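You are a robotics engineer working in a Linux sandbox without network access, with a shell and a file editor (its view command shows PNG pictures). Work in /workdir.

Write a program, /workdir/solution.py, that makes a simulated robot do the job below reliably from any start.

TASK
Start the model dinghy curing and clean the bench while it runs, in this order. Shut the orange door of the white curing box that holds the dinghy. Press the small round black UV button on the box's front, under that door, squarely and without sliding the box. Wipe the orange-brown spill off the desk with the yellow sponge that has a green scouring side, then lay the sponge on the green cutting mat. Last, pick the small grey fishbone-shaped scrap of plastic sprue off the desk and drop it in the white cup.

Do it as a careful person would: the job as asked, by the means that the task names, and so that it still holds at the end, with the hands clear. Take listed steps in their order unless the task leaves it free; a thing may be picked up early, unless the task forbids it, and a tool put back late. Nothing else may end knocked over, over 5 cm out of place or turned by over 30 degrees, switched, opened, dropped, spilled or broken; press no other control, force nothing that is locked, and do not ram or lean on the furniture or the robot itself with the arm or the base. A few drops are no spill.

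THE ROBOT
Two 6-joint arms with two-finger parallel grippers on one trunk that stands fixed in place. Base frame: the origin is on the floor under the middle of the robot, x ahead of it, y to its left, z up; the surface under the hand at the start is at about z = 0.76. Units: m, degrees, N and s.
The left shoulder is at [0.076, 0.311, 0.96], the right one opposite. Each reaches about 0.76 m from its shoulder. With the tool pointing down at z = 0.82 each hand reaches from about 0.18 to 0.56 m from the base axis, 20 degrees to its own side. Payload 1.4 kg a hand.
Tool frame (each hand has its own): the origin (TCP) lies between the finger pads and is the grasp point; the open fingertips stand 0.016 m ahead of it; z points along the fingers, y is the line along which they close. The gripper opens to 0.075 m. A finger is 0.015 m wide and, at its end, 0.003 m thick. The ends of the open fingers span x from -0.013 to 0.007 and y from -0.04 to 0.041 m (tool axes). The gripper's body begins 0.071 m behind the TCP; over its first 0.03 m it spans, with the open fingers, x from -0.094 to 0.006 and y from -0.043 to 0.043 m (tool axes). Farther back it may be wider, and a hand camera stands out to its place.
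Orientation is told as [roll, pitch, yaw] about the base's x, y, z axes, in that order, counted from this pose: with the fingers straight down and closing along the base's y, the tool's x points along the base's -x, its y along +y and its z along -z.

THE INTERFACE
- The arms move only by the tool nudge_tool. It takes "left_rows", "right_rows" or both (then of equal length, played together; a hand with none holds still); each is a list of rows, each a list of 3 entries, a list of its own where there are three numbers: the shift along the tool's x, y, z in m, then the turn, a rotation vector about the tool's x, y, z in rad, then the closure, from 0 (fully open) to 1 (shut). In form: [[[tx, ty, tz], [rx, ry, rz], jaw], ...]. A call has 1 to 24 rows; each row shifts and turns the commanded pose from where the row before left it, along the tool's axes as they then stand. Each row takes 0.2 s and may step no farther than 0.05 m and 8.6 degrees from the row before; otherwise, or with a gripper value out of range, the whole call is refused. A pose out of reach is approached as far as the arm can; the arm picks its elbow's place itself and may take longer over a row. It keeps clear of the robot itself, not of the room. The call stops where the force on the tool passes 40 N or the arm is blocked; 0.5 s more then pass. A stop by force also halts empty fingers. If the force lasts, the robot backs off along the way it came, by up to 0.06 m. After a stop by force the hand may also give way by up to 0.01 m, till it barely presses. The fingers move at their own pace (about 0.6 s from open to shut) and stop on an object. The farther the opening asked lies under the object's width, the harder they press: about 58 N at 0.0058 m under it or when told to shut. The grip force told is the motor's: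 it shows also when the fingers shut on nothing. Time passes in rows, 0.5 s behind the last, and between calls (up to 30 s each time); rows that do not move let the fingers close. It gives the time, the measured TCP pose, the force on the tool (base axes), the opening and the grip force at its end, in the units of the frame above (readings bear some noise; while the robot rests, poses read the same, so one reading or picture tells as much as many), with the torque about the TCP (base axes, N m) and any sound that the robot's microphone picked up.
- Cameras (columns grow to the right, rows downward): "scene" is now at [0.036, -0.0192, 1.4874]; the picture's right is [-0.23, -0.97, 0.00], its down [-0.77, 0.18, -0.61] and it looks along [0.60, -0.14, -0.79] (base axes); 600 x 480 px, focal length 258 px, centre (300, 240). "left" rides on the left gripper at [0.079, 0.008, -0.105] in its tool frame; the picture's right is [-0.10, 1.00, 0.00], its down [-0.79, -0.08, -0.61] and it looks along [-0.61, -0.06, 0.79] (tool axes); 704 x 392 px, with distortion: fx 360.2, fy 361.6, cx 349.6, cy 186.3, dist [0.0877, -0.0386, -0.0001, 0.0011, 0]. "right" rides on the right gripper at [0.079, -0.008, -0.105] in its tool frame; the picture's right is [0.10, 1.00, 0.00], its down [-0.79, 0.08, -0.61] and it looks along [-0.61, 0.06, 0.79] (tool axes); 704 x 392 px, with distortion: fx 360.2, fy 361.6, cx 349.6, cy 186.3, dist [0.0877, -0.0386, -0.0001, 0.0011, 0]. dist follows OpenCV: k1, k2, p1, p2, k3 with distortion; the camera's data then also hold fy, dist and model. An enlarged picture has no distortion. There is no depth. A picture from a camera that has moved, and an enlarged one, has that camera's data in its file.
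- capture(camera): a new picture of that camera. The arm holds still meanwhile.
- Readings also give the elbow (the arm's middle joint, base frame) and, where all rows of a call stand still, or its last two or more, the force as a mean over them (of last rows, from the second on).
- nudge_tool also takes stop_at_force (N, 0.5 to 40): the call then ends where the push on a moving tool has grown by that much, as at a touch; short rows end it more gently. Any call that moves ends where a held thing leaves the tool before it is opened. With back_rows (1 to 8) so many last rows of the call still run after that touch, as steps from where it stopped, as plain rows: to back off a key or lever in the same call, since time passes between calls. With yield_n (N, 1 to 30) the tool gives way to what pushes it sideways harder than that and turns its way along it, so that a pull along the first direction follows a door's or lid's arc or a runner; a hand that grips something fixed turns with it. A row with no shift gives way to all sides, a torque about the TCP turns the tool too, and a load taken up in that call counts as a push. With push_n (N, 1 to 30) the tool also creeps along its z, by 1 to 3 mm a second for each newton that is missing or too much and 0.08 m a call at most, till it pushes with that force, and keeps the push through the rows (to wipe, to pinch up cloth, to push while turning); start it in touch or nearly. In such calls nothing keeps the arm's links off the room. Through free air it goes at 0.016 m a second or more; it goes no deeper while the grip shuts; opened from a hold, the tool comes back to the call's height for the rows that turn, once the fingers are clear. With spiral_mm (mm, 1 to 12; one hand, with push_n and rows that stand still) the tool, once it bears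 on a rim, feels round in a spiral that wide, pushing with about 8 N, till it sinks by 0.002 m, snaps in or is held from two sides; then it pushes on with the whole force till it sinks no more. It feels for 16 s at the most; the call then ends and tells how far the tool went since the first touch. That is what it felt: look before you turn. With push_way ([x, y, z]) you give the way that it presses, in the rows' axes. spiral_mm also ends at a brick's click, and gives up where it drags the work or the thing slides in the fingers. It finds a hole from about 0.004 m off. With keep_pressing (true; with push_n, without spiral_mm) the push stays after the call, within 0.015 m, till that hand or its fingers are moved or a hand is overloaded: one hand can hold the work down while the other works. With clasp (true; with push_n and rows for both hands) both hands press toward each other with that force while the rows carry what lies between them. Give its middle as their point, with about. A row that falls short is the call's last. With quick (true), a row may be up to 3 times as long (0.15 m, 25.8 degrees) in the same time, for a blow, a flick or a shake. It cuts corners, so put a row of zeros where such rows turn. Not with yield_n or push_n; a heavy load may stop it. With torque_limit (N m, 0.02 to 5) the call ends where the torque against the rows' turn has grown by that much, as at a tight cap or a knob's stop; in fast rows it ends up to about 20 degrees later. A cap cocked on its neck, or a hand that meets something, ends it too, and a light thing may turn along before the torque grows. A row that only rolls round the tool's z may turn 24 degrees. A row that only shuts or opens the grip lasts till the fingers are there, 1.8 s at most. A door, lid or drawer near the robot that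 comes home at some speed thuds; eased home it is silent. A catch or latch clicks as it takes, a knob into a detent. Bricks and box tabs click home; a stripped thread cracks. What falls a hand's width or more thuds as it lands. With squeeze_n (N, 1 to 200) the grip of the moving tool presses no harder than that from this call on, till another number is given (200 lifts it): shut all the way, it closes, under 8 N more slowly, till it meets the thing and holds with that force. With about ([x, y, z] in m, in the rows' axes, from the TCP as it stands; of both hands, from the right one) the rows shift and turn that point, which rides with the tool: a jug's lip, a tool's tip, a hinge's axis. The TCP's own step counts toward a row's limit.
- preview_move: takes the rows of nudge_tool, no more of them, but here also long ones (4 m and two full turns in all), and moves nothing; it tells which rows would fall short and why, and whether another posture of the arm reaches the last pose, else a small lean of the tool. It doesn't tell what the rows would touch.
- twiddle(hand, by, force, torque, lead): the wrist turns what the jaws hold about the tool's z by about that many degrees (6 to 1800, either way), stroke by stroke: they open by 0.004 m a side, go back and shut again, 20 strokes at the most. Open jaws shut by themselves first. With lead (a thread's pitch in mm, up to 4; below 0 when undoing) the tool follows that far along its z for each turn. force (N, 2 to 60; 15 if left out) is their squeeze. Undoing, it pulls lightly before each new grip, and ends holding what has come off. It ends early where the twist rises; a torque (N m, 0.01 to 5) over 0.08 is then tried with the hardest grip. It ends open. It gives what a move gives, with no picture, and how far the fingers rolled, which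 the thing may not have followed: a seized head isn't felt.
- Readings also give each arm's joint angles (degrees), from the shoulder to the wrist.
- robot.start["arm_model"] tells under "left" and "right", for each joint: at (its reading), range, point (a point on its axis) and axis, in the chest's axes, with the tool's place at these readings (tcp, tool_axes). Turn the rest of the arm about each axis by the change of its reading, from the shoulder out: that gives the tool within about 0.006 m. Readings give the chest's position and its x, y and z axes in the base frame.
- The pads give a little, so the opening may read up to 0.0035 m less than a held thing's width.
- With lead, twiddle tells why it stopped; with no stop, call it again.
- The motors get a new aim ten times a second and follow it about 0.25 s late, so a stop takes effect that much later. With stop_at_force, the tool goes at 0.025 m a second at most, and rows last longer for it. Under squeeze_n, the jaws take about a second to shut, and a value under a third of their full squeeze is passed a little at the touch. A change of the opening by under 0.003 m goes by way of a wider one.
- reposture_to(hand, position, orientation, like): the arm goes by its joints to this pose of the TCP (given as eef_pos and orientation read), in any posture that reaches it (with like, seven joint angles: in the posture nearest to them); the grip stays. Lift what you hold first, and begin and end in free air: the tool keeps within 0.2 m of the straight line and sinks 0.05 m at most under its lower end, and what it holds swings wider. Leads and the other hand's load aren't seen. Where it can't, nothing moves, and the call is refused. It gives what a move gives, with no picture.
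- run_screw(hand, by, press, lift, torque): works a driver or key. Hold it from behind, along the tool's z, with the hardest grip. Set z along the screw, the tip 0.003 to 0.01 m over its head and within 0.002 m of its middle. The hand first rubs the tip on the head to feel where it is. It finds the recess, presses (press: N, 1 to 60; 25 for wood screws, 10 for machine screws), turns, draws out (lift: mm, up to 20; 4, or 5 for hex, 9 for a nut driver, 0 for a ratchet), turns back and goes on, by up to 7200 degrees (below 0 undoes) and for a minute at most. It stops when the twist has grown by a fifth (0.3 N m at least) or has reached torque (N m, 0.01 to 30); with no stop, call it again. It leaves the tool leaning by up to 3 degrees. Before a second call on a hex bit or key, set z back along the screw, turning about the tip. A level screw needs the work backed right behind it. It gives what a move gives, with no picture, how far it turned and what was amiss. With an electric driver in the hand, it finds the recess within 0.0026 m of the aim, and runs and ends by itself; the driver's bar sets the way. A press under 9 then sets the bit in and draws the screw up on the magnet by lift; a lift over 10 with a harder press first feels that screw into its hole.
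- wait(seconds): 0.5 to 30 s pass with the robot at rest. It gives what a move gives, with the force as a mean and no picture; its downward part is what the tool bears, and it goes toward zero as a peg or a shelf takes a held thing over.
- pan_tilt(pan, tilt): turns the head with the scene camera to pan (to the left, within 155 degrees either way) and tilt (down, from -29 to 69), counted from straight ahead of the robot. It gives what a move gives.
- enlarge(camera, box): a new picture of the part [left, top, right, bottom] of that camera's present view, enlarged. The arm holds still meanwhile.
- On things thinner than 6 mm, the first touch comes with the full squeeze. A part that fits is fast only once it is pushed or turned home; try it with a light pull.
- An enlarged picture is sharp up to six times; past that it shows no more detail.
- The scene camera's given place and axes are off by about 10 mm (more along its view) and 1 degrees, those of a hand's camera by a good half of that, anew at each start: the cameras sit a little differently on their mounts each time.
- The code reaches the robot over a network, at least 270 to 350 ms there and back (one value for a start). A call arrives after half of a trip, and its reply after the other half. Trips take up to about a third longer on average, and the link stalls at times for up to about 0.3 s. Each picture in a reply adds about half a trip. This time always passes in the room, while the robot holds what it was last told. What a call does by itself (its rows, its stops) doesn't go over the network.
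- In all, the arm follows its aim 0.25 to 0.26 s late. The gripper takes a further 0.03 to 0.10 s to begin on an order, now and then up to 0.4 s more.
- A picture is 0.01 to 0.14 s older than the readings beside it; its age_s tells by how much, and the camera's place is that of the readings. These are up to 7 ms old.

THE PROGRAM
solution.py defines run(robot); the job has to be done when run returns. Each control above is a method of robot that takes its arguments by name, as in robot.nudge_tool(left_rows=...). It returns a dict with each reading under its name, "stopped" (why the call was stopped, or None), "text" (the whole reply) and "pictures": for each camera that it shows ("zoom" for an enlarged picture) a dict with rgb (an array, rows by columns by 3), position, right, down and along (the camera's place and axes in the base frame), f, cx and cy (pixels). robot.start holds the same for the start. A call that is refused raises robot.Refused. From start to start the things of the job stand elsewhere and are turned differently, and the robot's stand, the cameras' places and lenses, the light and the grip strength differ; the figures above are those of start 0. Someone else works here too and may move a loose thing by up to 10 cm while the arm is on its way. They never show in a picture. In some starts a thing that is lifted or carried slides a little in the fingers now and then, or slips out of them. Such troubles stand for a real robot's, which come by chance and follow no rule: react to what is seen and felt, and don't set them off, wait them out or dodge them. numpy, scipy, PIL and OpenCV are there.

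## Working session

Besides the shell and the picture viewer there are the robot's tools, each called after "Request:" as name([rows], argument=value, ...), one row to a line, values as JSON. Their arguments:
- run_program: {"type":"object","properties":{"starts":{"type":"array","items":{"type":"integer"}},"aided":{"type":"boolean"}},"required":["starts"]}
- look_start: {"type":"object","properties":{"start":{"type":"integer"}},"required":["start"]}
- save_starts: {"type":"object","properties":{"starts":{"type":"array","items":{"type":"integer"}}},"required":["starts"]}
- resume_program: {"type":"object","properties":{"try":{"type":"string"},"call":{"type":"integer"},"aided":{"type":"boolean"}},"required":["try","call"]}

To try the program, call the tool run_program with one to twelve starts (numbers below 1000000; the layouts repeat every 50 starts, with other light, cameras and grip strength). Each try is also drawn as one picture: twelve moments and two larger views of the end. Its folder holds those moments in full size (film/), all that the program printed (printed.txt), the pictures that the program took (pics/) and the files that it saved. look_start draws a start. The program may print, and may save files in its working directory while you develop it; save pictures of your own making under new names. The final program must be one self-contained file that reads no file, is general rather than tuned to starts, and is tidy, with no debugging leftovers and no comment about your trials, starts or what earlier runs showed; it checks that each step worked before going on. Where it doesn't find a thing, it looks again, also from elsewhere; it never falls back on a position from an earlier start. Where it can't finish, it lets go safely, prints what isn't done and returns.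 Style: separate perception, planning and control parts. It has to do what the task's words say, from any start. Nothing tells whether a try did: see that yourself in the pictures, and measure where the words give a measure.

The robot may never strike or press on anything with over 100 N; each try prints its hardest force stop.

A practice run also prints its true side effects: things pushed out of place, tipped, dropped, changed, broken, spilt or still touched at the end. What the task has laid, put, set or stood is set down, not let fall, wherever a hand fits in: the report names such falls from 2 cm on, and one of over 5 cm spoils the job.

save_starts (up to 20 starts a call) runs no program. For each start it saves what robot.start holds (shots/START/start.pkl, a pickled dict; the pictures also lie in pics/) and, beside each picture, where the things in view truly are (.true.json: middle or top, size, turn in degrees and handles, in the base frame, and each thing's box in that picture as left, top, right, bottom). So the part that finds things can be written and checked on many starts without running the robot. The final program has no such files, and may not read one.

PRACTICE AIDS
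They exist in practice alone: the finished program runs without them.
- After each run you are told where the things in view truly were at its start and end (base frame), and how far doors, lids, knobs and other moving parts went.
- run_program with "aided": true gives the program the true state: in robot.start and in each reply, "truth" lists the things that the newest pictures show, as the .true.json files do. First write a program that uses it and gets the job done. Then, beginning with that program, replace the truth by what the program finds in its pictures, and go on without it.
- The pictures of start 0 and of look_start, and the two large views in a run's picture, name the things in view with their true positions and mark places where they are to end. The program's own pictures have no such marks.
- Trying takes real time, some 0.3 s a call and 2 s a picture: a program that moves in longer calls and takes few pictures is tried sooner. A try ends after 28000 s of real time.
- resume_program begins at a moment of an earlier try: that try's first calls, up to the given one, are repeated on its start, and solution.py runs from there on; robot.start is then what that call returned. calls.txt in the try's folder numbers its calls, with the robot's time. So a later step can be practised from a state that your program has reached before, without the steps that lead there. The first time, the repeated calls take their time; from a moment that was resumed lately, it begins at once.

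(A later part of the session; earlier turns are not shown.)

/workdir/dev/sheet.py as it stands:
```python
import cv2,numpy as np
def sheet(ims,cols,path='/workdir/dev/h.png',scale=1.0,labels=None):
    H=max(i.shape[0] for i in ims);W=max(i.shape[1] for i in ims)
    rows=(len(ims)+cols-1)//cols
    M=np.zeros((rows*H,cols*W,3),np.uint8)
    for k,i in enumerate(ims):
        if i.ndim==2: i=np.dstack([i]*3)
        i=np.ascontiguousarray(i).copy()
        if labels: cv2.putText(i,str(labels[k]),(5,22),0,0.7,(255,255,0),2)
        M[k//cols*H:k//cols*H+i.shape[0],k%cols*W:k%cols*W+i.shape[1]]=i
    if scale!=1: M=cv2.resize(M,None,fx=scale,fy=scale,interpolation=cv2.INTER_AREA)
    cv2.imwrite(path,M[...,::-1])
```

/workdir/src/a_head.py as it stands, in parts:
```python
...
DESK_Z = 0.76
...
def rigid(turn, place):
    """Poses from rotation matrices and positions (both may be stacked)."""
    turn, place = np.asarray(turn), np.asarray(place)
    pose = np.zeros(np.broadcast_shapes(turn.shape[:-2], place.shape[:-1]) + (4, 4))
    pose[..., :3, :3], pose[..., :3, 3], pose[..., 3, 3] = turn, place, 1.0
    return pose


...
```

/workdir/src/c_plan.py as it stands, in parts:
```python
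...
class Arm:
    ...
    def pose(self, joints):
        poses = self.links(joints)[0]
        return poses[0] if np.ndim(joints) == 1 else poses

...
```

Request:
run_program(starts=[51,54,55,56,58,59,60,61,62,63,64,65], aided=true)

```text
start 51: the program ran to its end; ended at 46 s after 23 calls; force stops 0; side effects: sponge was laid on the spill, not wiped over it; picture: runs/010_start51/film.png
truly, at the start (base frame, m): curing box door middle [0.616, 0.254, 0.881], turned to 50.0 degrees (shut 0.0, open 110.0); curing box start button middle [0.698, 0.155, 0.787], slid to -0.0 (shut 0.0, open 0.002); sponge middle [0.343, 0.03, 0.776]; work mat top [0.5, -0.18, 0.763], turned -90.0 degrees; scrap sprue middle [0.333, 0.267, 0.762], turned -109.0 degrees; mixing cup middle [0.449, 0.031, 0.79], turned -159.0 degrees; work mat middle [0.5, -0.18, 0.761], turned -90.0 degrees
truly, at the end (base frame, m): curing box door middle [0.616, 0.254, 0.881], turned to 50.0 degrees (shut 0.0, open 110.0); curing box start button middle [0.698, 0.155, 0.787], slid to -0.0 (shut 0.0, open 0.002); sponge middle [0.343, 0.03, 0.776]; work mat top [0.5, -0.18, 0.763], turned -90.0 degrees; scrap sprue middle [0.333, 0.267, 0.762], turned -109.0 degrees; mixing cup middle [0.449, 0.031, 0.79], turned -159.0 degrees; work mat middle [0.5, -0.18, 0.761], turned -90.0 degrees; resin dinghy middle [0.79, 0.22, 0.823], turned -90.0 degrees; curing box middle [0.79, 0.22, 0.855], turned -90.0 degrees; spare rudder middle [0.45, -0.78, 0.762], turned -90.0 degrees; battery charger middle [0.82, -0.14, 0.783], turned -90.0 degrees
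truly, parts that move: curing box door turns from 0 (shut) to 110 (open) degrees: 50 at the start, 50 to 50 on the way, 50 at the end; curing box start button slides from 0 (shut) to 2 (open) mm: -0 at the start, -0 to -0 on the way, -0 at the end; parts scale tare button slides from 0 (shut) to 2 (open) mm: -0 at the start, -0 to -0 on the way, -0 at the end
sponge l t 33.7 pos [0.3261 0.0325 0.8553] err [ 2.8 -0.9  5.3] F [0.1, -0.5, 1.1] gap 0.075 0.0  
sprue l t 39.5 pos [0.3392 0.2852 0.8179] err [-0.3 -0.7 -2.1] F [3.3, -0.6, -1.6] gap 0.075 0.0  
cup l t 45.0 pos [0.4311 0.0337 0.8841] err [2.  1.1 4.1] F [-8.0, 4.4, -0.7] gap 0.075 0.1

start 54: the program ran to its end; ended at 37 s after 21 calls; force stops 0; side effects: sponge was laid on the spill, not wiped over it; picture: runs/010_start54/film.png
truly, at the start (base frame, m): curing box door middle [0.566, 0.204, 0.881], turned to 50.0 degrees (shut 0.0, open 110.0); curing box start button middle [0.648, 0.105, 0.787], slid to -0.0 (shut 0.0, open 0.002); sponge middle [0.288, -0.04, 0.776]; work mat top [0.45, -0.23, 0.763], turned -90.0 degrees; scrap sprue middle [0.504, 0.249, 0.762], turned -47.0 degrees; mixing cup middle [0.604, -0.121, 0.79], turned -142.0 degrees; work mat middle [0.45, -0.23, 0.761], turned -90.0 degrees
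truly, at the end (base frame, m): curing box door middle [0.566, 0.204, 0.881], turned to 50.0 degrees (shut 0.0, open 110.0); curing box start button middle [0.648, 0.105, 0.787], slid to -0.0 (shut 0.0, open 0.002); sponge middle [0.288, -0.04, 0.776]; work mat top [0.45, -0.23, 0.763], turned -90.0 degrees; scrap sprue middle [0.504, 0.249, 0.762], turned -47.0 degrees; mixing cup middle [0.604, -0.121, 0.79], turned -142.0 degrees; work mat middle [0.45, -0.23, 0.761], turned -90.0 degrees; parts scale tare button middle [0.772, -0.079, 0.779], slid to -0.0 (shut 0.0, open 0.002); charger start button middle [0.734, -0.238, 0.796], slid to -0.0 (shut 0.0, open 0.002); battery charger middle [0.77, -0.19, 0.783], turned -90.0 degrees; parts scale middle [0.83, -0.04, 0.769], turned -90.0 degrees; resin crane middle [0.848, -0.049, 0.813], turned -90.0 degrees; resin dinghy middle [0.74, 0.17, 0.823], turned -90.0 degrees; curing box middle [0.74, 0.17, 0.855], turned -90.0 degrees; sanding block middle [0.68, -0.42, 0.773], turned -5.0 degrees; battery charger plug middle [0.973, -0.19, 0.822], turned -90.0 degrees
truly, parts that move: curing box door turns from 0 (shut) to 110 (open) degrees: 50 at the start, 50 to 50 on the way, 50 at the end; curing box start button slides from 0 (shut) to 2 (open) mm: -0 at the start, -0 to -0 on the way, -0 at the end; parts scale tare button slides from 0 (shut) to 2 (open) mm: -0 at the start, -0 to -0 on the way, -0 at the end; charger start button slides from 0 (shut) to 2 (open) mm: -0 at the start, -0 to -0 on the way, -0 at the end
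sponge l t 32.9 pos [ 0.2782 -0.0238  0.8545] err [-0.9 -1.7  4.5] F [-3.2, 2.2, 0.6] gap 0.075 0.0  
no pose sprue
cup l t 36.4 pos [ 0.5519 -0.0814  0.8488] err [-1.8  0.7  3.4] F [-9.9, 8.0, 0.3] gap 0.075 0.1

start 55: the program ran to its end; ended at 56 s after 25 calls; force stops 0; side effects: sponge was laid on the spill, not wiped over it; picture: runs/010_start55/film.png
truly, at the start (base frame, m): curing box door middle [0.616, 0.254, 0.881], turned to 50.0 degrees (shut 0.0, open 110.0); curing box start button middle [0.698, 0.155, 0.787], slid to -0.0 (shut 0.0, open 0.002); sponge middle [0.482, 0.068, 0.776]; work mat top [0.5, -0.18, 0.763], turned -90.0 degrees; scrap sprue middle [0.435, 0.275, 0.762], turned -142.0 degrees; mixing cup middle [0.648, 0.001, 0.79], turned 165.0 degrees; work mat middle [0.5, -0.18, 0.761], turned -90.0 degrees
truly, at the end (base frame, m): curing box door middle [0.616, 0.254, 0.881], turned to 50.0 degrees (shut 0.0, open 110.0); curing box start button middle [0.698, 0.155, 0.787], slid to -0.0 (shut 0.0, open 0.002); sponge middle [0.482, 0.068, 0.776]; work mat top [0.5, -0.18, 0.763], turned -90.0 degrees; scrap sprue middle [0.435, 0.275, 0.762], turned -142.0 degrees; mixing cup middle [0.648, 0.001, 0.79], turned 165.0 degrees; parts scale tare button middle [0.822, -0.029, 0.779], slid to -0.0 (shut 0.0, open 0.002); work mat middle [0.5, -0.18, 0.761], turned -90.0 degrees; resin dinghy middle [0.79, 0.22, 0.823], turned -90.0 degrees; curing box middle [0.79, 0.22, 0.855], turned -90.0 degrees; parts scale middle [0.88, 0.01, 0.769], turned -90.0 degrees; battery charger middle [0.82, -0.14, 0.783], turned -90.0 degrees; charger start button middle [0.784, -0.188, 0.796], slid to -0.0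 (shut 0.0, open 0.002); resin crane middle [0.898, 0.001, 0.813], turned -90.0 degrees; battery charger cord middle [0.954, -0.147, 0.767]; curing box plug middle [1.023, 0.14, 0.822], turned -90.0 degrees
truly, parts that move: curing box door turns from 0 (shut) to 110 (open) degrees: 50 at the start, 50 to 50 on the way, 50 at the end; curing box start button slides from 0 (shut) to 2 (open) mm: -0 at the start, -0 to -0 on the way, -0 at the end; parts scale tare button slides from 0 (shut) to 2 (open) mm: -0 at the start, -0 to -0 on the way, -0 at the end; charger start button slides from 0 (shut) to 2 (open) mm: -0 at the start, -0 to -0 on the way, -0 at the end
sponge l t 37.0 pos [0.4775 0.0482 0.8534] err [-0.3 -0.3  3.4] F [-10.6, 5.1, -0.9] gap 0.0752 0.0  
sprue l t 47.4 pos [0.4442 0.2934 0.8235] err [ 1.7 -0.1  3.5] F [-2.1, 0.6, 1.7] gap 0.0752 0.0  
cup l t 55.3 pos [0.5901 0.0334 0.8465] err [-1.2  3.6  1.1] F [-10.7, 5.5, 0.3] gap 0.0752 0.1

start 56: the program ran to its end; ended at 45 s after 23 calls; force stops 0; side effects: sponge was laid on the spill, not wiped over it; picture: runs/010_start56/film.png
truly, at the start (base frame, m): curing box door middle [0.566, 0.204, 0.881], turned to 50.0 degrees (shut 0.0, open 110.0); curing box start button middle [0.648, 0.105, 0.787], slid to -0.0 (shut 0.0, open 0.002); sponge middle [0.425, -0.016, 0.776]; work mat top [0.45, -0.23, 0.763], turned -90.0 degrees; scrap sprue middle [0.326, 0.258, 0.762], turned -132.0 degrees; mixing cup middle [0.602, 0.041, 0.79], turned 104.0 degrees; work mat middle [0.45, -0.23, 0.761], turned -90.0 degrees
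truly, at the end (base frame, m): curing box door middle [0.566, 0.204, 0.881], turned to 50.0 degrees (shut 0.0, open 110.0); curing box start button middle [0.648, 0.105, 0.787], slid to -0.0 (shut 0.0, open 0.002); sponge middle [0.425, -0.016, 0.776]; work mat top [0.45, -0.23, 0.763], turned -90.0 degrees; scrap sprue middle [0.326, 0.258, 0.762], turned -132.0 degrees; mixing cup middle [0.602, 0.041, 0.79], turned 104.0 degrees; resin dinghy middle [0.74, 0.17, 0.823], turned -90.0 degrees; curing box middle [0.74, 0.17, 0.855], turned -90.0 degrees; parts scale tare button middle [0.772, -0.079, 0.779], slid to -0.0 (shut 0.0, open 0.002); work mat middle [0.45, -0.23, 0.761], turned -90.0 degrees; parts scale middle [0.83, -0.04, 0.769], turned -90.0 degrees; resin crane middle [0.848, -0.049, 0.813], turned -90.0 degrees; battery charger middle [0.77, -0.19, 0.783], turned -90.0 degrees; charger start button middle [0.734, -0.238, 0.796], slid to -0.0 (shut 0.0, open 0.002); curing box plug middle [0.973, 0.09, 0.822], turned -90.0 degrees; battery charger cord middle [0.904, -0.197, 0.767]
truly, parts that move: curing box door turns from 0 (shut) to 110 (open) degrees: 50 at the start, 50 to 50 on the way, 50 at the end; curing box start button slides from 0 (shut) to 2 (open) mm: -0 at the start, -0 to -0 on the way, -0 at the end; parts scale tare button slides from 0 (shut) to 2 (open) mm: -0 at the start, -0 to -0 on the way, -0 at the end; charger start button slides from 0 (shut) to 2 (open) mm: -0 at the start, -0 to -0 on the way, -0 at the end
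sponge l t 34.3 pos [ 0.4056 -0.0188  0.8541] err [0.2 1.  4.1] F [-5.7, 3.8, -0.9] gap 0.0752 0.2  
sprue l t 38.7 pos [0.3122 0.2435 0.8175] err [-0.4  0.4 -2.5] F [5.8, -0.3, -1.7] gap 0.0752 0.1  
cup l t 44.2 pos [0.5511 0.0355 0.8689] err [ 1.3 -1.4  8.3] F [-1.4, 0.6, 1.4] gap 0.0752 0.1

start 58: the program ran to its end; ended at 51 s after 25 calls; force stops 0; side effects: sponge was laid on the spill, not wiped over it; picture: runs/010_start58/film.png
truly, at the start (base frame, m): curing box door middle [0.616, 0.254, 0.881], turned to 50.0 degrees (shut 0.0, open 110.0); curing box start button middle [0.698, 0.155, 0.787], slid to -0.0 (shut 0.0, open 0.002); sponge middle [0.427, 0.076, 0.776]; work mat top [0.5, -0.18, 0.763], turned -90.0 degrees; scrap sprue middle [0.387, 0.313, 0.762], turned -105.0 degrees; mixing cup middle [0.617, 0.124, 0.79], turned 96.0 degrees; work mat middle [0.5, -0.18, 0.761], turned -90.0 degrees; sanding block middle [0.73, -0.37, 0.773], turned -5.0 degrees
truly, at the end (base frame, m): curing box door middle [0.616, 0.254, 0.881], turned to 50.0 degrees (shut 0.0, open 110.0); curing box start button middle [0.698, 0.155, 0.787], slid to -0.0 (shut 0.0, open 0.002); sponge middle [0.427, 0.076, 0.776]; work mat top [0.5, -0.18, 0.763], turned -90.0 degrees; scrap sprue middle [0.387, 0.313, 0.762], turned -105.0 degrees; mixing cup middle [0.617, 0.124, 0.79], turned 96.0 degrees; resin dinghy middle [0.79, 0.22, 0.823], turned -90.0 degrees; curing box middle [0.79, 0.22, 0.855], turned -90.0 degrees; work mat middle [0.5, -0.18, 0.761], turned -90.0 degrees; parts scale tare button middle [0.822, -0.029, 0.779], slid to -0.0 (shut 0.0, open 0.002); parts scale middle [0.88, 0.01, 0.769], turned -90.0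 degrees; resin crane middle [0.898, 0.001, 0.813], turned -90.0 degrees; battery charger middle [0.82, -0.14, 0.783], turned -90.0 degrees; curing box cord middle [0.957, 0.158, 0.768]; spare rudder middle [0.45, -0.78, 0.762], turned -90.0 degrees
truly, parts that move: curing box door turns from 0 (shut) to 110 (open) degrees: 50 at the start, 50 to 50 on the way, 50 at the end; curing box start button slides from 0 (shut) to 2 (open) mm: -0 at the start, -0 to -0 on the way, -0 at the end; parts scale tare button slides from 0 (shut) to 2 (open) mm: -0 at the start, -0 to -0 on the way, -0 at the end
sponge l t 33.0 pos [0.4122 0.0805 0.8568] err [4.7 0.  6.8] F [4.6, -1.7, 2.7] gap 0.0749 0.0  
sprue l t 40.3 pos [0.3917 0.3325 0.817 ] err [-0.5  0.2 -3. ] F [3.3, -0.7, -0.5] gap 0.0749 0.0  
cup l t 50.4 pos [0.5695 0.0802 0.8492] err [-0.6 -0.8  3.8] F [-8.2, 6.0, -0.1] gap 0.0749 0.0

start 59: the program ran to its end; ended at 44 s after 23 calls; force stops 0; side effects: sponge was laid on the spill, not wiped over it; picture: runs/010_start59/film.png
truly, at the start (base frame, m): curing box door middle [0.566, 0.204, 0.881], turned to 50.0 degrees (shut 0.0, open 110.0); curing box start button middle [0.648, 0.105, 0.787], slid to -0.0 (shut 0.0, open 0.002); sponge middle [0.318, -0.027, 0.776]; work mat top [0.45, -0.23, 0.763], turned -90.0 degrees; scrap sprue middle [0.432, 0.237, 0.762], turned 114.0 degrees; mixing cup middle [0.458, 0.029, 0.79], turned 5.0 degrees; work mat middle [0.45, -0.23, 0.761], turned -90.0 degrees
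truly, at the end (base frame, m): curing box door middle [0.566, 0.204, 0.881], turned to 50.0 degrees (shut 0.0, open 110.0); curing box start button middle [0.648, 0.105, 0.787], slid to -0.0 (shut 0.0, open 0.002); sponge middle [0.318, -0.027, 0.776]; work mat top [0.45, -0.23, 0.763], turned -90.0 degrees; scrap sprue middle [0.432, 0.237, 0.762], turned 114.0 degrees; mixing cup middle [0.458, 0.029, 0.79], turned 5.0 degrees; work mat middle [0.45, -0.23, 0.761], turned -90.0 degrees; resin dinghy middle [0.74, 0.17, 0.823], turned -90.0 degrees; curing box middle [0.74, 0.17, 0.855], turned -90.0 degrees; parts scale tare button middle [0.772, -0.079, 0.779], slid to -0.0 (shut 0.0, open 0.002); parts scale middle [0.83, -0.04, 0.769], turned -90.0 degrees; charger start button middle [0.734, -0.238, 0.796], slid to -0.0 (shut 0.0, open 0.002); battery charger middle [0.77, -0.19, 0.783], turned -90.0 degrees; resin crane middle [0.848, -0.049, 0.813], turned -90.0 degrees
truly, parts that move: curing box door turns from 0 (shut) to 110 (open) degrees: 50 at the start, 50 to 50 on the way, 50 at the end; curing box start button slides from 0 (shut) to 2 (open) mm: -0 at the start, -0 to -0 on the way, -0 at the end; parts scale tare button slides from 0 (shut) to 2 (open) mm: -0 at the start, -0 to -0 on the way, -0 at the end; charger start button slides from 0 (shut) to 2 (open) mm: -0 at the start, -0 to -0 on the way, -0 at the end
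sponge l t 33.0 pos [ 0.3014 -0.0205  0.8563] err [ 1.  -3.1  6.3] F [1.5, -3.5, 1.4] gap 0.0748 0.1  
sprue l t 38.8 pos [0.4161 0.2726 0.8145] err [ 0.1 -0.3  5. ] F [-3.5, 0.3, 2.3] gap 0.0748 0.1  
cup l t 43.7 pos [0.4253 0.0528 0.8753] err [-1.8  2.7  2.9] F [-5.2, 5.1, -0.1] gap 0.0748 0.0

start 60: the program ran to its end; ended at 37 s after 21 calls; force stops 0; side effects: sponge was laid on the spill, not wiped over it; picture: runs/010_start60/film.png
truly, at the start (base frame, m): curing box door middle [0.566, 0.154, 0.881], turned to 50.0 degrees (shut 0.0, open 110.0); curing box start button middle [0.648, 0.055, 0.787], slid to -0.0 (shut 0.0, open 0.002); sponge middle [0.32, -0.076, 0.776]; work mat top [0.45, -0.28, 0.763], turned -90.0 degrees; scrap sprue middle [0.524, 0.194, 0.762], turned -16.0 degrees; mixing cup middle [0.448, -0.001, 0.79], turned 128.0 degrees; work mat middle [0.45, -0.28, 0.761], turned -90.0 degrees
truly, at the end (base frame, m): curing box door middle [0.566, 0.154, 0.881], turned to 50.0 degrees (shut 0.0, open 110.0); curing box start button middle [0.648, 0.055, 0.787], slid to -0.0 (shut 0.0, open 0.002); sponge middle [0.32, -0.076, 0.776]; work mat top [0.45, -0.28, 0.763], turned -90.0 degrees; scrap sprue middle [0.524, 0.194, 0.762], turned -16.0 degrees; mixing cup middle [0.448, -0.001, 0.79], turned 128.0 degrees; work mat middle [0.45, -0.28, 0.761], turned -90.0 degrees; resin dinghy middle [0.74, 0.12, 0.823], turned -90.0 degrees; curing box middle [0.74, 0.12, 0.855], turned -90.0 degrees; parts scale tare button middle [0.772, -0.129, 0.779], slid to -0.0 (shut 0.0, open 0.002); parts scale middle [0.83, -0.09, 0.769], turned -90.0 degrees; charger start button middle [0.734, -0.288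, 0.796], slid to -0.0 (shut 0.0, open 0.002)
truly, parts that move: curing box door turns from 0 (shut) to 110 (open) degrees: 50 at the start, 50 to 50 on the way, 50 at the end; curing box start button slides from 0 (shut) to 2 (open) mm: -0 at the start, -0 to -0 on the way, -0 at the end; parts scale tare button slides from 0 (shut) to 2 (open) mm: -0 at the start, -0 to -0 on the way, -0 at the end; charger start button slides from 0 (shut) to 2 (open) mm: -0 at the start, -0 to -0 on the way, -0 at the end
sponge l t 33.6 pos [ 0.3003 -0.0715  0.8527] err [0.  1.2 2.7] F [-1.9, 2.6, 0.5] gap 0.0748 0.1  
no pose sprue
cup l t 36.7 pos [0.4174 0.022  0.867 ] err [-1.   0.1 -5.4] F [0.1, -1.2, -1.0] gap 0.0748 0.1

start 61: the program ran to its end; ended at 49 s after 24 calls; force stops 0; side effects: sponge was laid on the spill, not wiped over it; picture: runs/010_start61/film.png
truly, at the start (base frame, m): curing box door middle [0.566, 0.154, 0.881], turned to 50.0 degrees (shut 0.0, open 110.0); sponge middle [0.424, -0.046, 0.776]; work mat top [0.45, -0.28, 0.763], turned -90.0 degrees; scrap sprue middle [0.369, 0.212, 0.762], turned -120.0 degrees; mixing cup middle [0.555, -0.082, 0.79], turned 34.0 degrees; work mat middle [0.45, -0.28, 0.761], turned -90.0 degrees
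truly, at the end (base frame, m): curing box door middle [0.566, 0.154, 0.881], turned to 50.0 degrees (shut 0.0, open 110.0); curing box start button middle [0.648, 0.055, 0.787], slid to -0.0 (shut 0.0, open 0.002); sponge middle [0.424, -0.046, 0.776]; work mat top [0.45, -0.28, 0.763], turned -90.0 degrees; scrap sprue middle [0.369, 0.212, 0.762], turned -120.0 degrees; mixing cup middle [0.555, -0.082, 0.79], turned 34.0 degrees; work mat middle [0.45, -0.28, 0.761], turned -90.0 degrees; parts scale tare button middle [0.772, -0.129, 0.779], slid to -0.0 (shut 0.0, open 0.002); resin dinghy middle [0.74, 0.12, 0.823], turned -90.0 degrees; curing box middle [0.74, 0.12, 0.855], turned -90.0 degrees; parts scale middle [0.83, -0.09, 0.769], turned -90.0 degrees; battery charger middle [0.77, -0.24, 0.783], turned -90.0 degrees; charger start button middle [0.734, -0.288, 0.796], slid to -0.0 (shut 0.0, open 0.002); resin crane middle [0.848, -0.099, 0.813], turned -90.0 degrees; battery charger cord middle [0.904, -0.247, 0.767]
truly, parts that move: curing box door turns from 0 (shut) to 110 (open) degrees: 50 at the start, 50 to 50 on the way, 50 at the end; curing box start button slides from 0 (shut) to 2 (open) mm: -0 at the start, -0 to -0 on the way, -0 at the end; parts scale tare button slides from 0 (shut) to 2 (open) mm: -0 at the start, -0 to -0 on the way, -0 at the end; charger start button slides from 0 (shut) to 2 (open) mm: -0 at the start, -0 to -0 on the way, -0 at the end
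sponge l t 36.5 pos [ 0.442  -0.0385  0.8532] err [-0.3 -0.5  3.2] F [-6.7, 7.4, -0.9] gap 0.0748 0.2  
sprue l t 40.8 pos [0.379  0.2292 0.8173] err [ 0.  -0.1 -2.7] F [1.1, -1.1, -0.9] gap 0.0748 0.0  
cup l t 48.4 pos [ 0.5139 -0.0491  0.8652] err [0.3 0.9 4.6] F [-7.1, 6.1, -1.0] gap 0.0748 0.1

start 62: the program ran to its end; ended at 41 s after 21 calls; force stops 0; side effects: sponge was laid on the spill, not wiped over it; picture: runs/010_start62/film.png
truly, at the start (base frame, m): curing box door middle [0.516, 0.204, 0.881], turned to 50.0 degrees (shut 0.0, open 110.0); sponge middle [0.316, -0.017, 0.776]; scrap sprue middle [0.425, 0.202, 0.762], turned -11.0 degrees; mixing cup middle [0.577, -0.092, 0.79], turned -87.0 degrees; work mat middle [0.4, -0.23, 0.761], turned -90.0 degrees
truly, at the end (base frame, m): curing box door middle [0.516, 0.204, 0.881], turned to 50.0 degrees (shut 0.0, open 110.0); curing box start button middle [0.598, 0.105, 0.787], slid to -0.0 (shut 0.0, open 0.002); sponge middle [0.316, -0.017, 0.776]; work mat top [0.4, -0.23, 0.763], turned -90.0 degrees; scrap sprue middle [0.425, 0.202, 0.762], turned -11.0 degrees; mixing cup middle [0.577, -0.092, 0.79], turned -87.0 degrees; parts scale tare button middle [0.722, -0.079, 0.779], slid to -0.0 (shut 0.0, open 0.002); work mat middle [0.4, -0.23, 0.761], turned -90.0 degrees; charger start button middle [0.684, -0.238, 0.796], slid to -0.0 (shut 0.0, open 0.002); battery charger middle [0.72, -0.19, 0.783], turned -90.0 degrees; parts scale middle [0.78, -0.04, 0.769], turned -90.0 degrees; resin crane middle [0.798, -0.049, 0.813], turned -90.0 degrees; resin dinghy middle [0.69, 0.17, 0.823], turned -90.0 degrees; curing box middle [0.69, 0.17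, 0.855], turned -90.0 degrees; battery charger cord middle [0.854, -0.197, 0.767]; sanding block middle [0.63, -0.42, 0.773], turned -5.0 degrees
truly, parts that move: curing box door turns from 0 (shut) to 110 (open) degrees: 50 at the start, 50 to 50 on the way, 50 at the end; curing box start button slides from 0 (shut) to 2 (open) mm: -0 at the start, -0 to -0 on the way, -0 at the end; parts scale tare button slides from 0 (shut) to 2 (open) mm: -0 at the start, -0 to -0 on the way, -0 at the end; charger start button slides from 0 (shut) to 2 (open) mm: -0 at the start, -0 to -0 on the way, -0 at the end
sponge l t 36.0 pos [0.3155 0.0004 0.8557] err [ 0.8 -2.6  5.7] F [-0.6, 2.2, 0.2] gap 0.0747 0.0  
no pose sprue
cup l t 40.6 pos [ 0.5251 -0.0543  0.8539] err [-1.2 -0.8  8.5] F [0.7, -0.7, 1.6] gap 0.0747 0.0

start 63: the program ran to its end; ended at 41 s after 21 calls; force stops 0; side effects: sponge was laid on the spill, not wiped over it; picture: runs/010_start63/film.png
truly, at the start (base frame, m): curing box door middle [0.566, 0.254, 0.881], turned to 50.0 degrees (shut 0.0, open 110.0); curing box start button middle [0.648, 0.155, 0.787], slid to -0.0 (shut 0.0, open 0.002); sponge middle [0.367, 0.036, 0.776]; work mat top [0.45, -0.18, 0.763], turned -90.0 degrees; scrap sprue middle [0.492, 0.293, 0.762], turned -112.0 degrees; mixing cup middle [0.47, 0.015, 0.79], turned -49.0 degrees; work mat middle [0.45, -0.18, 0.761], turned -90.0 degrees
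truly, at the end (base frame, m): curing box door middle [0.566, 0.254, 0.881], turned to 50.0 degrees (shut 0.0, open 110.0); curing box start button middle [0.648, 0.155, 0.787], slid to -0.0 (shut 0.0, open 0.002); sponge middle [0.367, 0.036, 0.776]; work mat top [0.45, -0.18, 0.763], turned -90.0 degrees; scrap sprue middle [0.492, 0.293, 0.762], turned -112.0 degrees; mixing cup middle [0.47, 0.015, 0.79], turned -49.0 degrees; work mat middle [0.45, -0.18, 0.761], turned -90.0 degrees; curing box middle [0.74, 0.22, 0.855], turned -90.0 degrees; charger start button middle [0.734, -0.188, 0.796], slid to -0.0 (shut 0.0, open 0.002); battery charger middle [0.77, -0.14, 0.783], turned -90.0 degrees; parts scale middle [0.83, 0.01, 0.769], turned -90.0 degrees; spare rudder middle [0.4, -0.78, 0.762], turned -90.0 degrees
truly, parts that move: curing box door turns from 0 (shut) to 110 (open) degrees: 50 at the start, 50 to 50 on the way, 50 at the end; curing box start button slides from 0 (shut) to 2 (open) mm: -0 at the start, -0 to -0 on the way, -0 at the end; parts scale tare button slides from 0 (shut) to 2 (open) mm: -0 at the start, -0 to -0 on the way, -0 at the end; charger start button slides from 0 (shut) to 2 (open) mm: -0 at the start, -0 to -0 on the way, -0 at the end
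sponge l t 36.7 pos [0.375  0.0515 0.8547] err [ 0.1 -2.9  4.7] F [-1.8, 1.6, 1.4] gap 0.0748 0.0  
no pose sprue
cup l t 40.5 pos [0.4344 0.0367 0.8756] err [-4.9  0.3  3.2] F [-4.0, 4.1, 0.4] gap 0.0748 0.0

start 64: the program ran to its end; ended at 45 s after 24 calls; force stops 0; side effects: sponge was laid on the spill, not wiped over it; picture: runs/010_start64/film.png
truly, at the start (base frame, m): curing box door middle [0.566, 0.204, 0.881], turned to 50.0 degrees (shut 0.0, open 110.0); sponge middle [0.482, 0.039, 0.776]; scrap sprue middle [0.418, 0.261, 0.762], turned -44.0 degrees; mixing cup middle [0.604, -0.101, 0.79], turned 108.0 degrees; work mat middle [0.45, -0.23, 0.761], turned -90.0 degrees
truly, at the end (base frame, m): curing box door middle [0.566, 0.204, 0.881], turned to 50.0 degrees (shut 0.0, open 110.0); curing box start button middle [0.648, 0.105, 0.787], slid to -0.0 (shut 0.0, open 0.002); sponge middle [0.482, 0.039, 0.776]; work mat top [0.45, -0.23, 0.763], turned -90.0 degrees; scrap sprue middle [0.418, 0.261, 0.762], turned -44.0 degrees; mixing cup middle [0.604, -0.101, 0.79], turned 108.0 degrees; work mat middle [0.45, -0.23, 0.761], turned -90.0 degrees; parts scale tare button middle [0.772, -0.079, 0.779], slid to -0.0 (shut 0.0, open 0.002); charger start button middle [0.734, -0.238, 0.796], slid to -0.0 (shut 0.0, open 0.002); battery charger middle [0.77, -0.19, 0.783], turned -90.0 degrees; parts scale middle [0.83, -0.04, 0.769], turned -90.0 degrees; resin dinghy middle [0.74, 0.17, 0.823], turned -90.0 degrees; curing box middle [0.74, 0.17, 0.855], turned -90.0 degrees; resin crane middle [0.848, -0.049, 0.813], turned -90.0 degrees; sanding block middle [0.68, -0.42, 0.773], turned -5.0 degrees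; battery charger plug middle [0.973, -0.19, 0.822], turned -90.0 degrees
truly, parts that move: curing box door turns from 0 (shut) to 110 (open) degrees: 50 at the start, 50 to 50 on the way, 50 at the end; curing box start button slides from 0 (shut) to 2 (open) mm: -0 at the start, -0 to -0 on the way, -0 at the end; parts scale tare button slides from 0 (shut) to 2 (open) mm: -0 at the start, -0 to -0 on the way, -0 at the end; charger start button slides from 0 (shut) to 2 (open) mm: -0 at the start, -0 to -0 on the way, -0 at the end
sponge l t 32.9 pos [0.4414 0.0296 0.8432] err [-2.1 -1.5  3.7] F [-5.8, 5.2, -0.3] gap 0.0749 0.2  
sprue l t 36.8 pos [0.4061 0.2464 0.8232] err [ 2.  -0.2  3.2] F [2.8, 0.0, 2.1] gap 0.0749 0.0  
cup l t 44.6 pos [ 0.55   -0.0629  0.8476] err [-2.8  0.3  2.2] F [-5.3, 5.5, 1.0] gap 0.0749 0.2

start 65: the program ran to its end; ended at 39 s after 21 calls; force stops 0; side effects: sponge was laid on the spill, not wiped over it; picture: runs/010_start65/film.png
truly, at the start (base frame, m): curing box door middle [0.566, 0.254, 0.881], turned to 50.0 degrees (shut 0.0, open 110.0); sponge middle [0.321, 0.019, 0.776]; work mat top [0.45, -0.18, 0.763], turned -90.0 degrees; scrap sprue middle [0.524, 0.278, 0.762], turned 6.0 degrees; mixing cup middle [0.48, 0.091, 0.79], turned -3.0 degrees; work mat middle [0.45, -0.18, 0.761], turned -90.0 degrees
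truly, at the end (base frame, m): curing box door middle [0.566, 0.254, 0.881], turned to 50.0 degrees (shut 0.0, open 110.0); curing box start button middle [0.648, 0.155, 0.787], slid to -0.0 (shut 0.0, open 0.002); sponge middle [0.321, 0.019, 0.776]; work mat top [0.45, -0.18, 0.763], turned -90.0 degrees; scrap sprue middle [0.524, 0.278, 0.762], turned 6.0 degrees; mixing cup middle [0.48, 0.091, 0.79], turned -3.0 degrees; resin dinghy middle [0.74, 0.22, 0.823], turned -90.0 degrees; curing box middle [0.74, 0.22, 0.855], turned -90.0 degrees; work mat middle [0.45, -0.18, 0.761], turned -90.0 degrees; parts scale tare button middle [0.772, -0.029, 0.779], slid to -0.0 (shut 0.0, open 0.002); parts scale middle [0.83, 0.01, 0.769], turned -90.0 degrees; resin crane middle [0.848, 0.001, 0.813], turned -90.0 degrees; battery charger middle [0.77, -0.14, 0.783], turned -90.0 degrees; charger start button middle [0.734, -0.188, 0.796], slid to -0.0 (shut 0.0, open 0.002); spare rudder middle [0.4, -0.78, 0.762], turned -90.0 degrees
truly, parts that move: curing box door turns from 0 (shut) to 110 (open) degrees: 50 at the start, 50 to 50 on the way, 50 at the end; curing box start button slides from 0 (shut) to 2 (open) mm: -0 at the start, -0 to -0 on the way, -0 at the end; parts scale tare button slides from 0 (shut) to 2 (open) mm: -0 at the start, -0 to -0 on the way, -0 at the end; charger start button slides from 0 (shut) to 2 (open) mm: -0 at the start, -0 to -0 on the way, -0 at the end
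sponge l t 35.1 pos [0.3051 0.0207 0.8569] err [ 3.6 -2.6  6.9] F [-0.6, 0.7, 1.6] gap 0.0749 0.0  
no pose sprue
cup l t 38.1 pos [0.4632 0.0999 0.8812] err [ 1.1 -0.   1.2] F [-12.5, 5.2, -3.1] gap 0.0749 0.0
```

```bash
cd /workdir; cat > dev/data.py <<'E'
import pickle,glob,sys,numpy as np
sys.path.insert(0,'/workdir/dev')
from sheet import sheet
np.set_printoptions(precision=4,suppress=True,linewidth=200)
def logs(pat='0{09,10}'):
    out={}
    for p in (['009','010'] if pat=='0{09,10}' else pat):
        for d in sorted(glob.glob(f'/workdir/runs/{p}_start*/log.pkl')):
            out[int(d.split('start')[1].split('/')[0])]=pickle.load(open(d,'rb'))
    return dict(sorted(out.items()))
def tag(L,t): return [e for e in L if e['tag']==t]
def lib(*parts):
    g={'__name__':'lib'}
    import types; m=types.ModuleType('lib'); sys.modules['lib']=m
    src=''.join(open(f'/workdir/src/{p}.py').read() for p in parts)
    open('/workdir/dev/_lib.py','w').write(src)
    exec(compile(src,'/workdir/dev/_lib.py','exec'),m.__dict__); return {k:v for k,v in m.__dict__.items() if not k.startswith('__')}
E
python3 - <<'E'
import sys; sys.path.insert(0,'dev')
from data import *
D=logs()
sheet([tag(L,'mid')[0]['pic']['rgb'] for L in D.values()],4,scale=0.75,labels=list(D))
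E
```

```text
(no output)
```

View /workdir/dev/h.png

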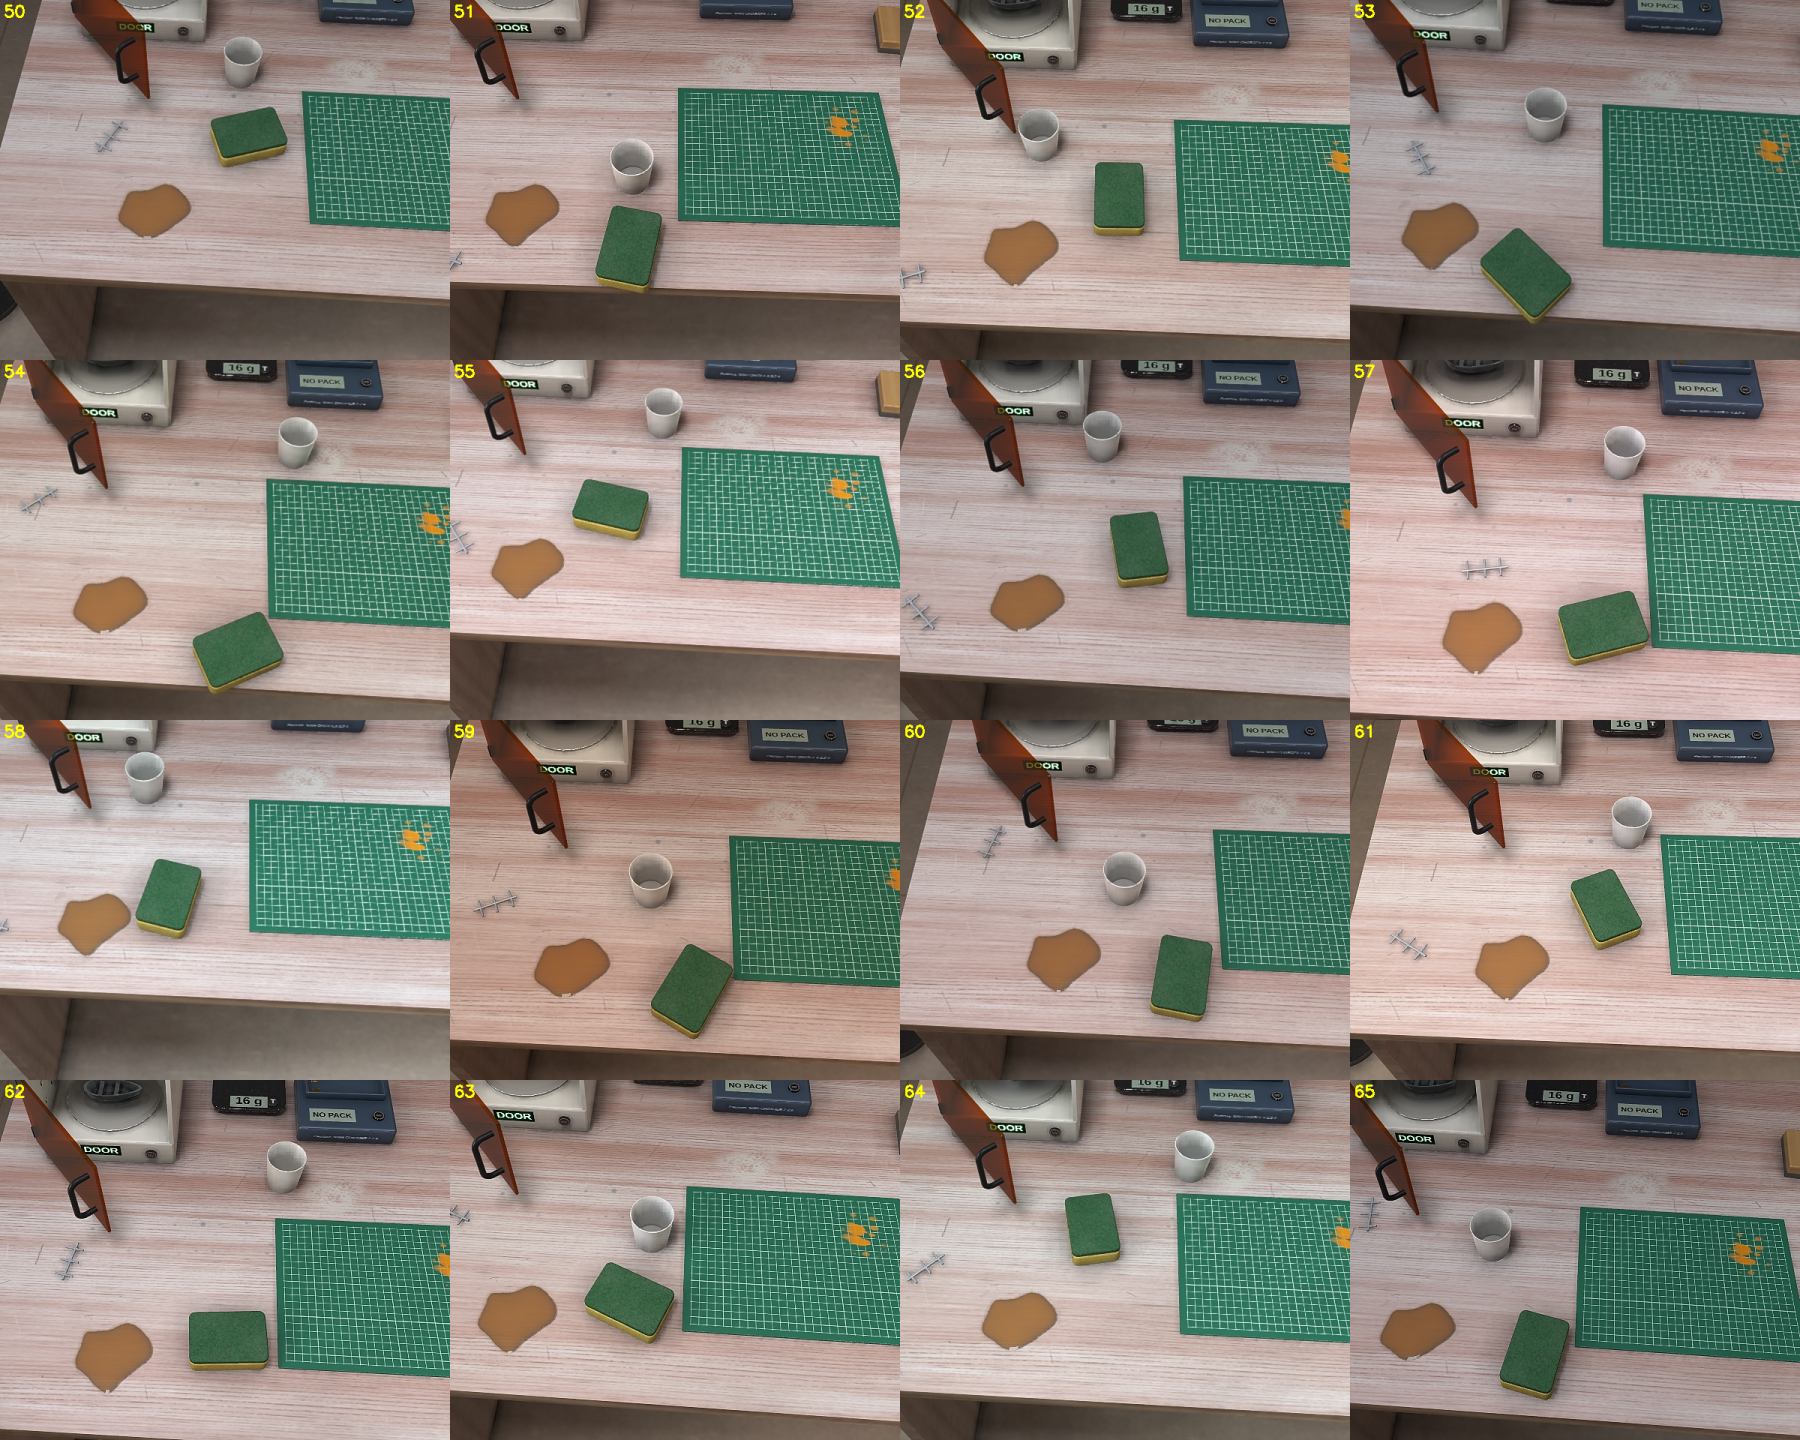

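```bash
cd /workdir; cat > src/b_percep.py <<'E'
# =============================================================================
# Perception
# =============================================================================

def camera_pose(picture):
    return rigid(np.column_stack([picture["right"], picture["down"], picture["along"]]), picture["position"])


def ramp(values, zero, one):
    return np.clip((values - zero) / (one - zero), 0.0, 1.0)


def grid(*axes):
    return np.stack(np.meshgrid(*axes, indexing="ij"), -1)


class View:
    """A picture and its camera's pose. Colours are logarithms, counted from the desk's wood."""

    def __init__(self, picture, pose):
        self.pose, self.rgb = pose, np.asarray(picture["rgb"])
        self.focal = np.array([picture["f"], picture.get("fy", picture["f"])])
        self.centre = np.array([picture["cx"], picture["cy"]]) - 0.5
        self.lens = np.array(picture.get("dist", np.zeros(5)), float)
        red, green, blue = np.moveaxis(np.log(cv2.GaussianBlur(self.rgb.astype(np.float32), (0, 0), 0.6) + 8), -1, 0)
        colours = np.stack([(red + green + blue) / 3, green - red, blue - green])
        desk = grid(np.arange(0.22, 0.75, 0.005), np.arange(-0.5, 0.33, 0.005), [DESK_Z]).reshape(-1, 3)
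        seen = np.array([self.sample(channel, desk, np.nan) for channel in colours]).T
        seen = seen[(seen[:, 1] < -0.02) & (seen[:, 2] > -0.3) & (seen[:, 0] > 4.3)]
        wood = np.median(seen, axis=0) if len(seen) > 30 else np.array([5.15, -0.13, -0.04])
        self.wood=wood
        self.light, self.green, self.blue = colours - wood[:, None, None].astype(np.float32)

    def project(self, points):
        """Pixels (column, row) of points; far outside the picture for those behind the camera."""
        local = (np.asarray(points) - self.pose[:3, 3]) @ self.pose[:3, :3]
        flat = np.clip(local[..., :2] / np.maximum(local[..., 2:], 1e-6), -1.3, 1.3)
        square = (flat ** 2).sum(-1, keepdims=True)
        return self.centre + self.focal * flat * (1 + square * (self.lens[0] + square * self.lens[1]))

    def rays(self, pixels):
        """Directions of pixels in the camera's own axes."""
        flat = bent = (np.asarray(pixels) - self.centre) / self.focal
        for _ in range(5):
            square = (flat ** 2).sum(-1, keepdims=True)
            flat = bent / (1 + square * (self.lens[0] + square * self.lens[1]))
        return np.concatenate([flat, np.ones_like(flat[..., :1])], -1)

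    def sample(self, image, points, outside=0.0):
        pixels = self.project(points)
        return map_coordinates(image, [pixels[..., 1], pixels[..., 0]], order=1, cval=outside)
E
cat > dev/p1.py <<'E'
import sys; sys.path.insert(0,'/workdir/dev')
from data import *
globals().update(lib('a_head','b_percep'))
D=logs()
ims=[]
for s,t in ((51,'mid'),(59,'left'),(58,'cup'),(56,'sprue')):
    e=tag(D[s],t)[0]; v=View(e['pic'],camera_pose(e['pic'])); print(v.wood)
    ims+=[v.rgb,np.clip(128+v.green*400,0,255).astype(np.uint8),np.clip(128+v.blue*400,0,255).astype(np.uint8)]
sheet(ims,3,scale=0.8)
print(np.array([[View(e['pic'],camera_pose(e['pic'])).wood for e in L[:9]] for L in D.values()]).reshape(-1,3).std(0))
E
python3 dev/p1.py
```

```text
[ 5.1031 -0.1251 -0.0347]
[ 5.1031 -0.1761 -0.0914]
[ 5.0236 -0.0591  0.0025]
[ 5.0103 -0.0893 -0.0171]
[0.1044 0.029  0.0236]
```

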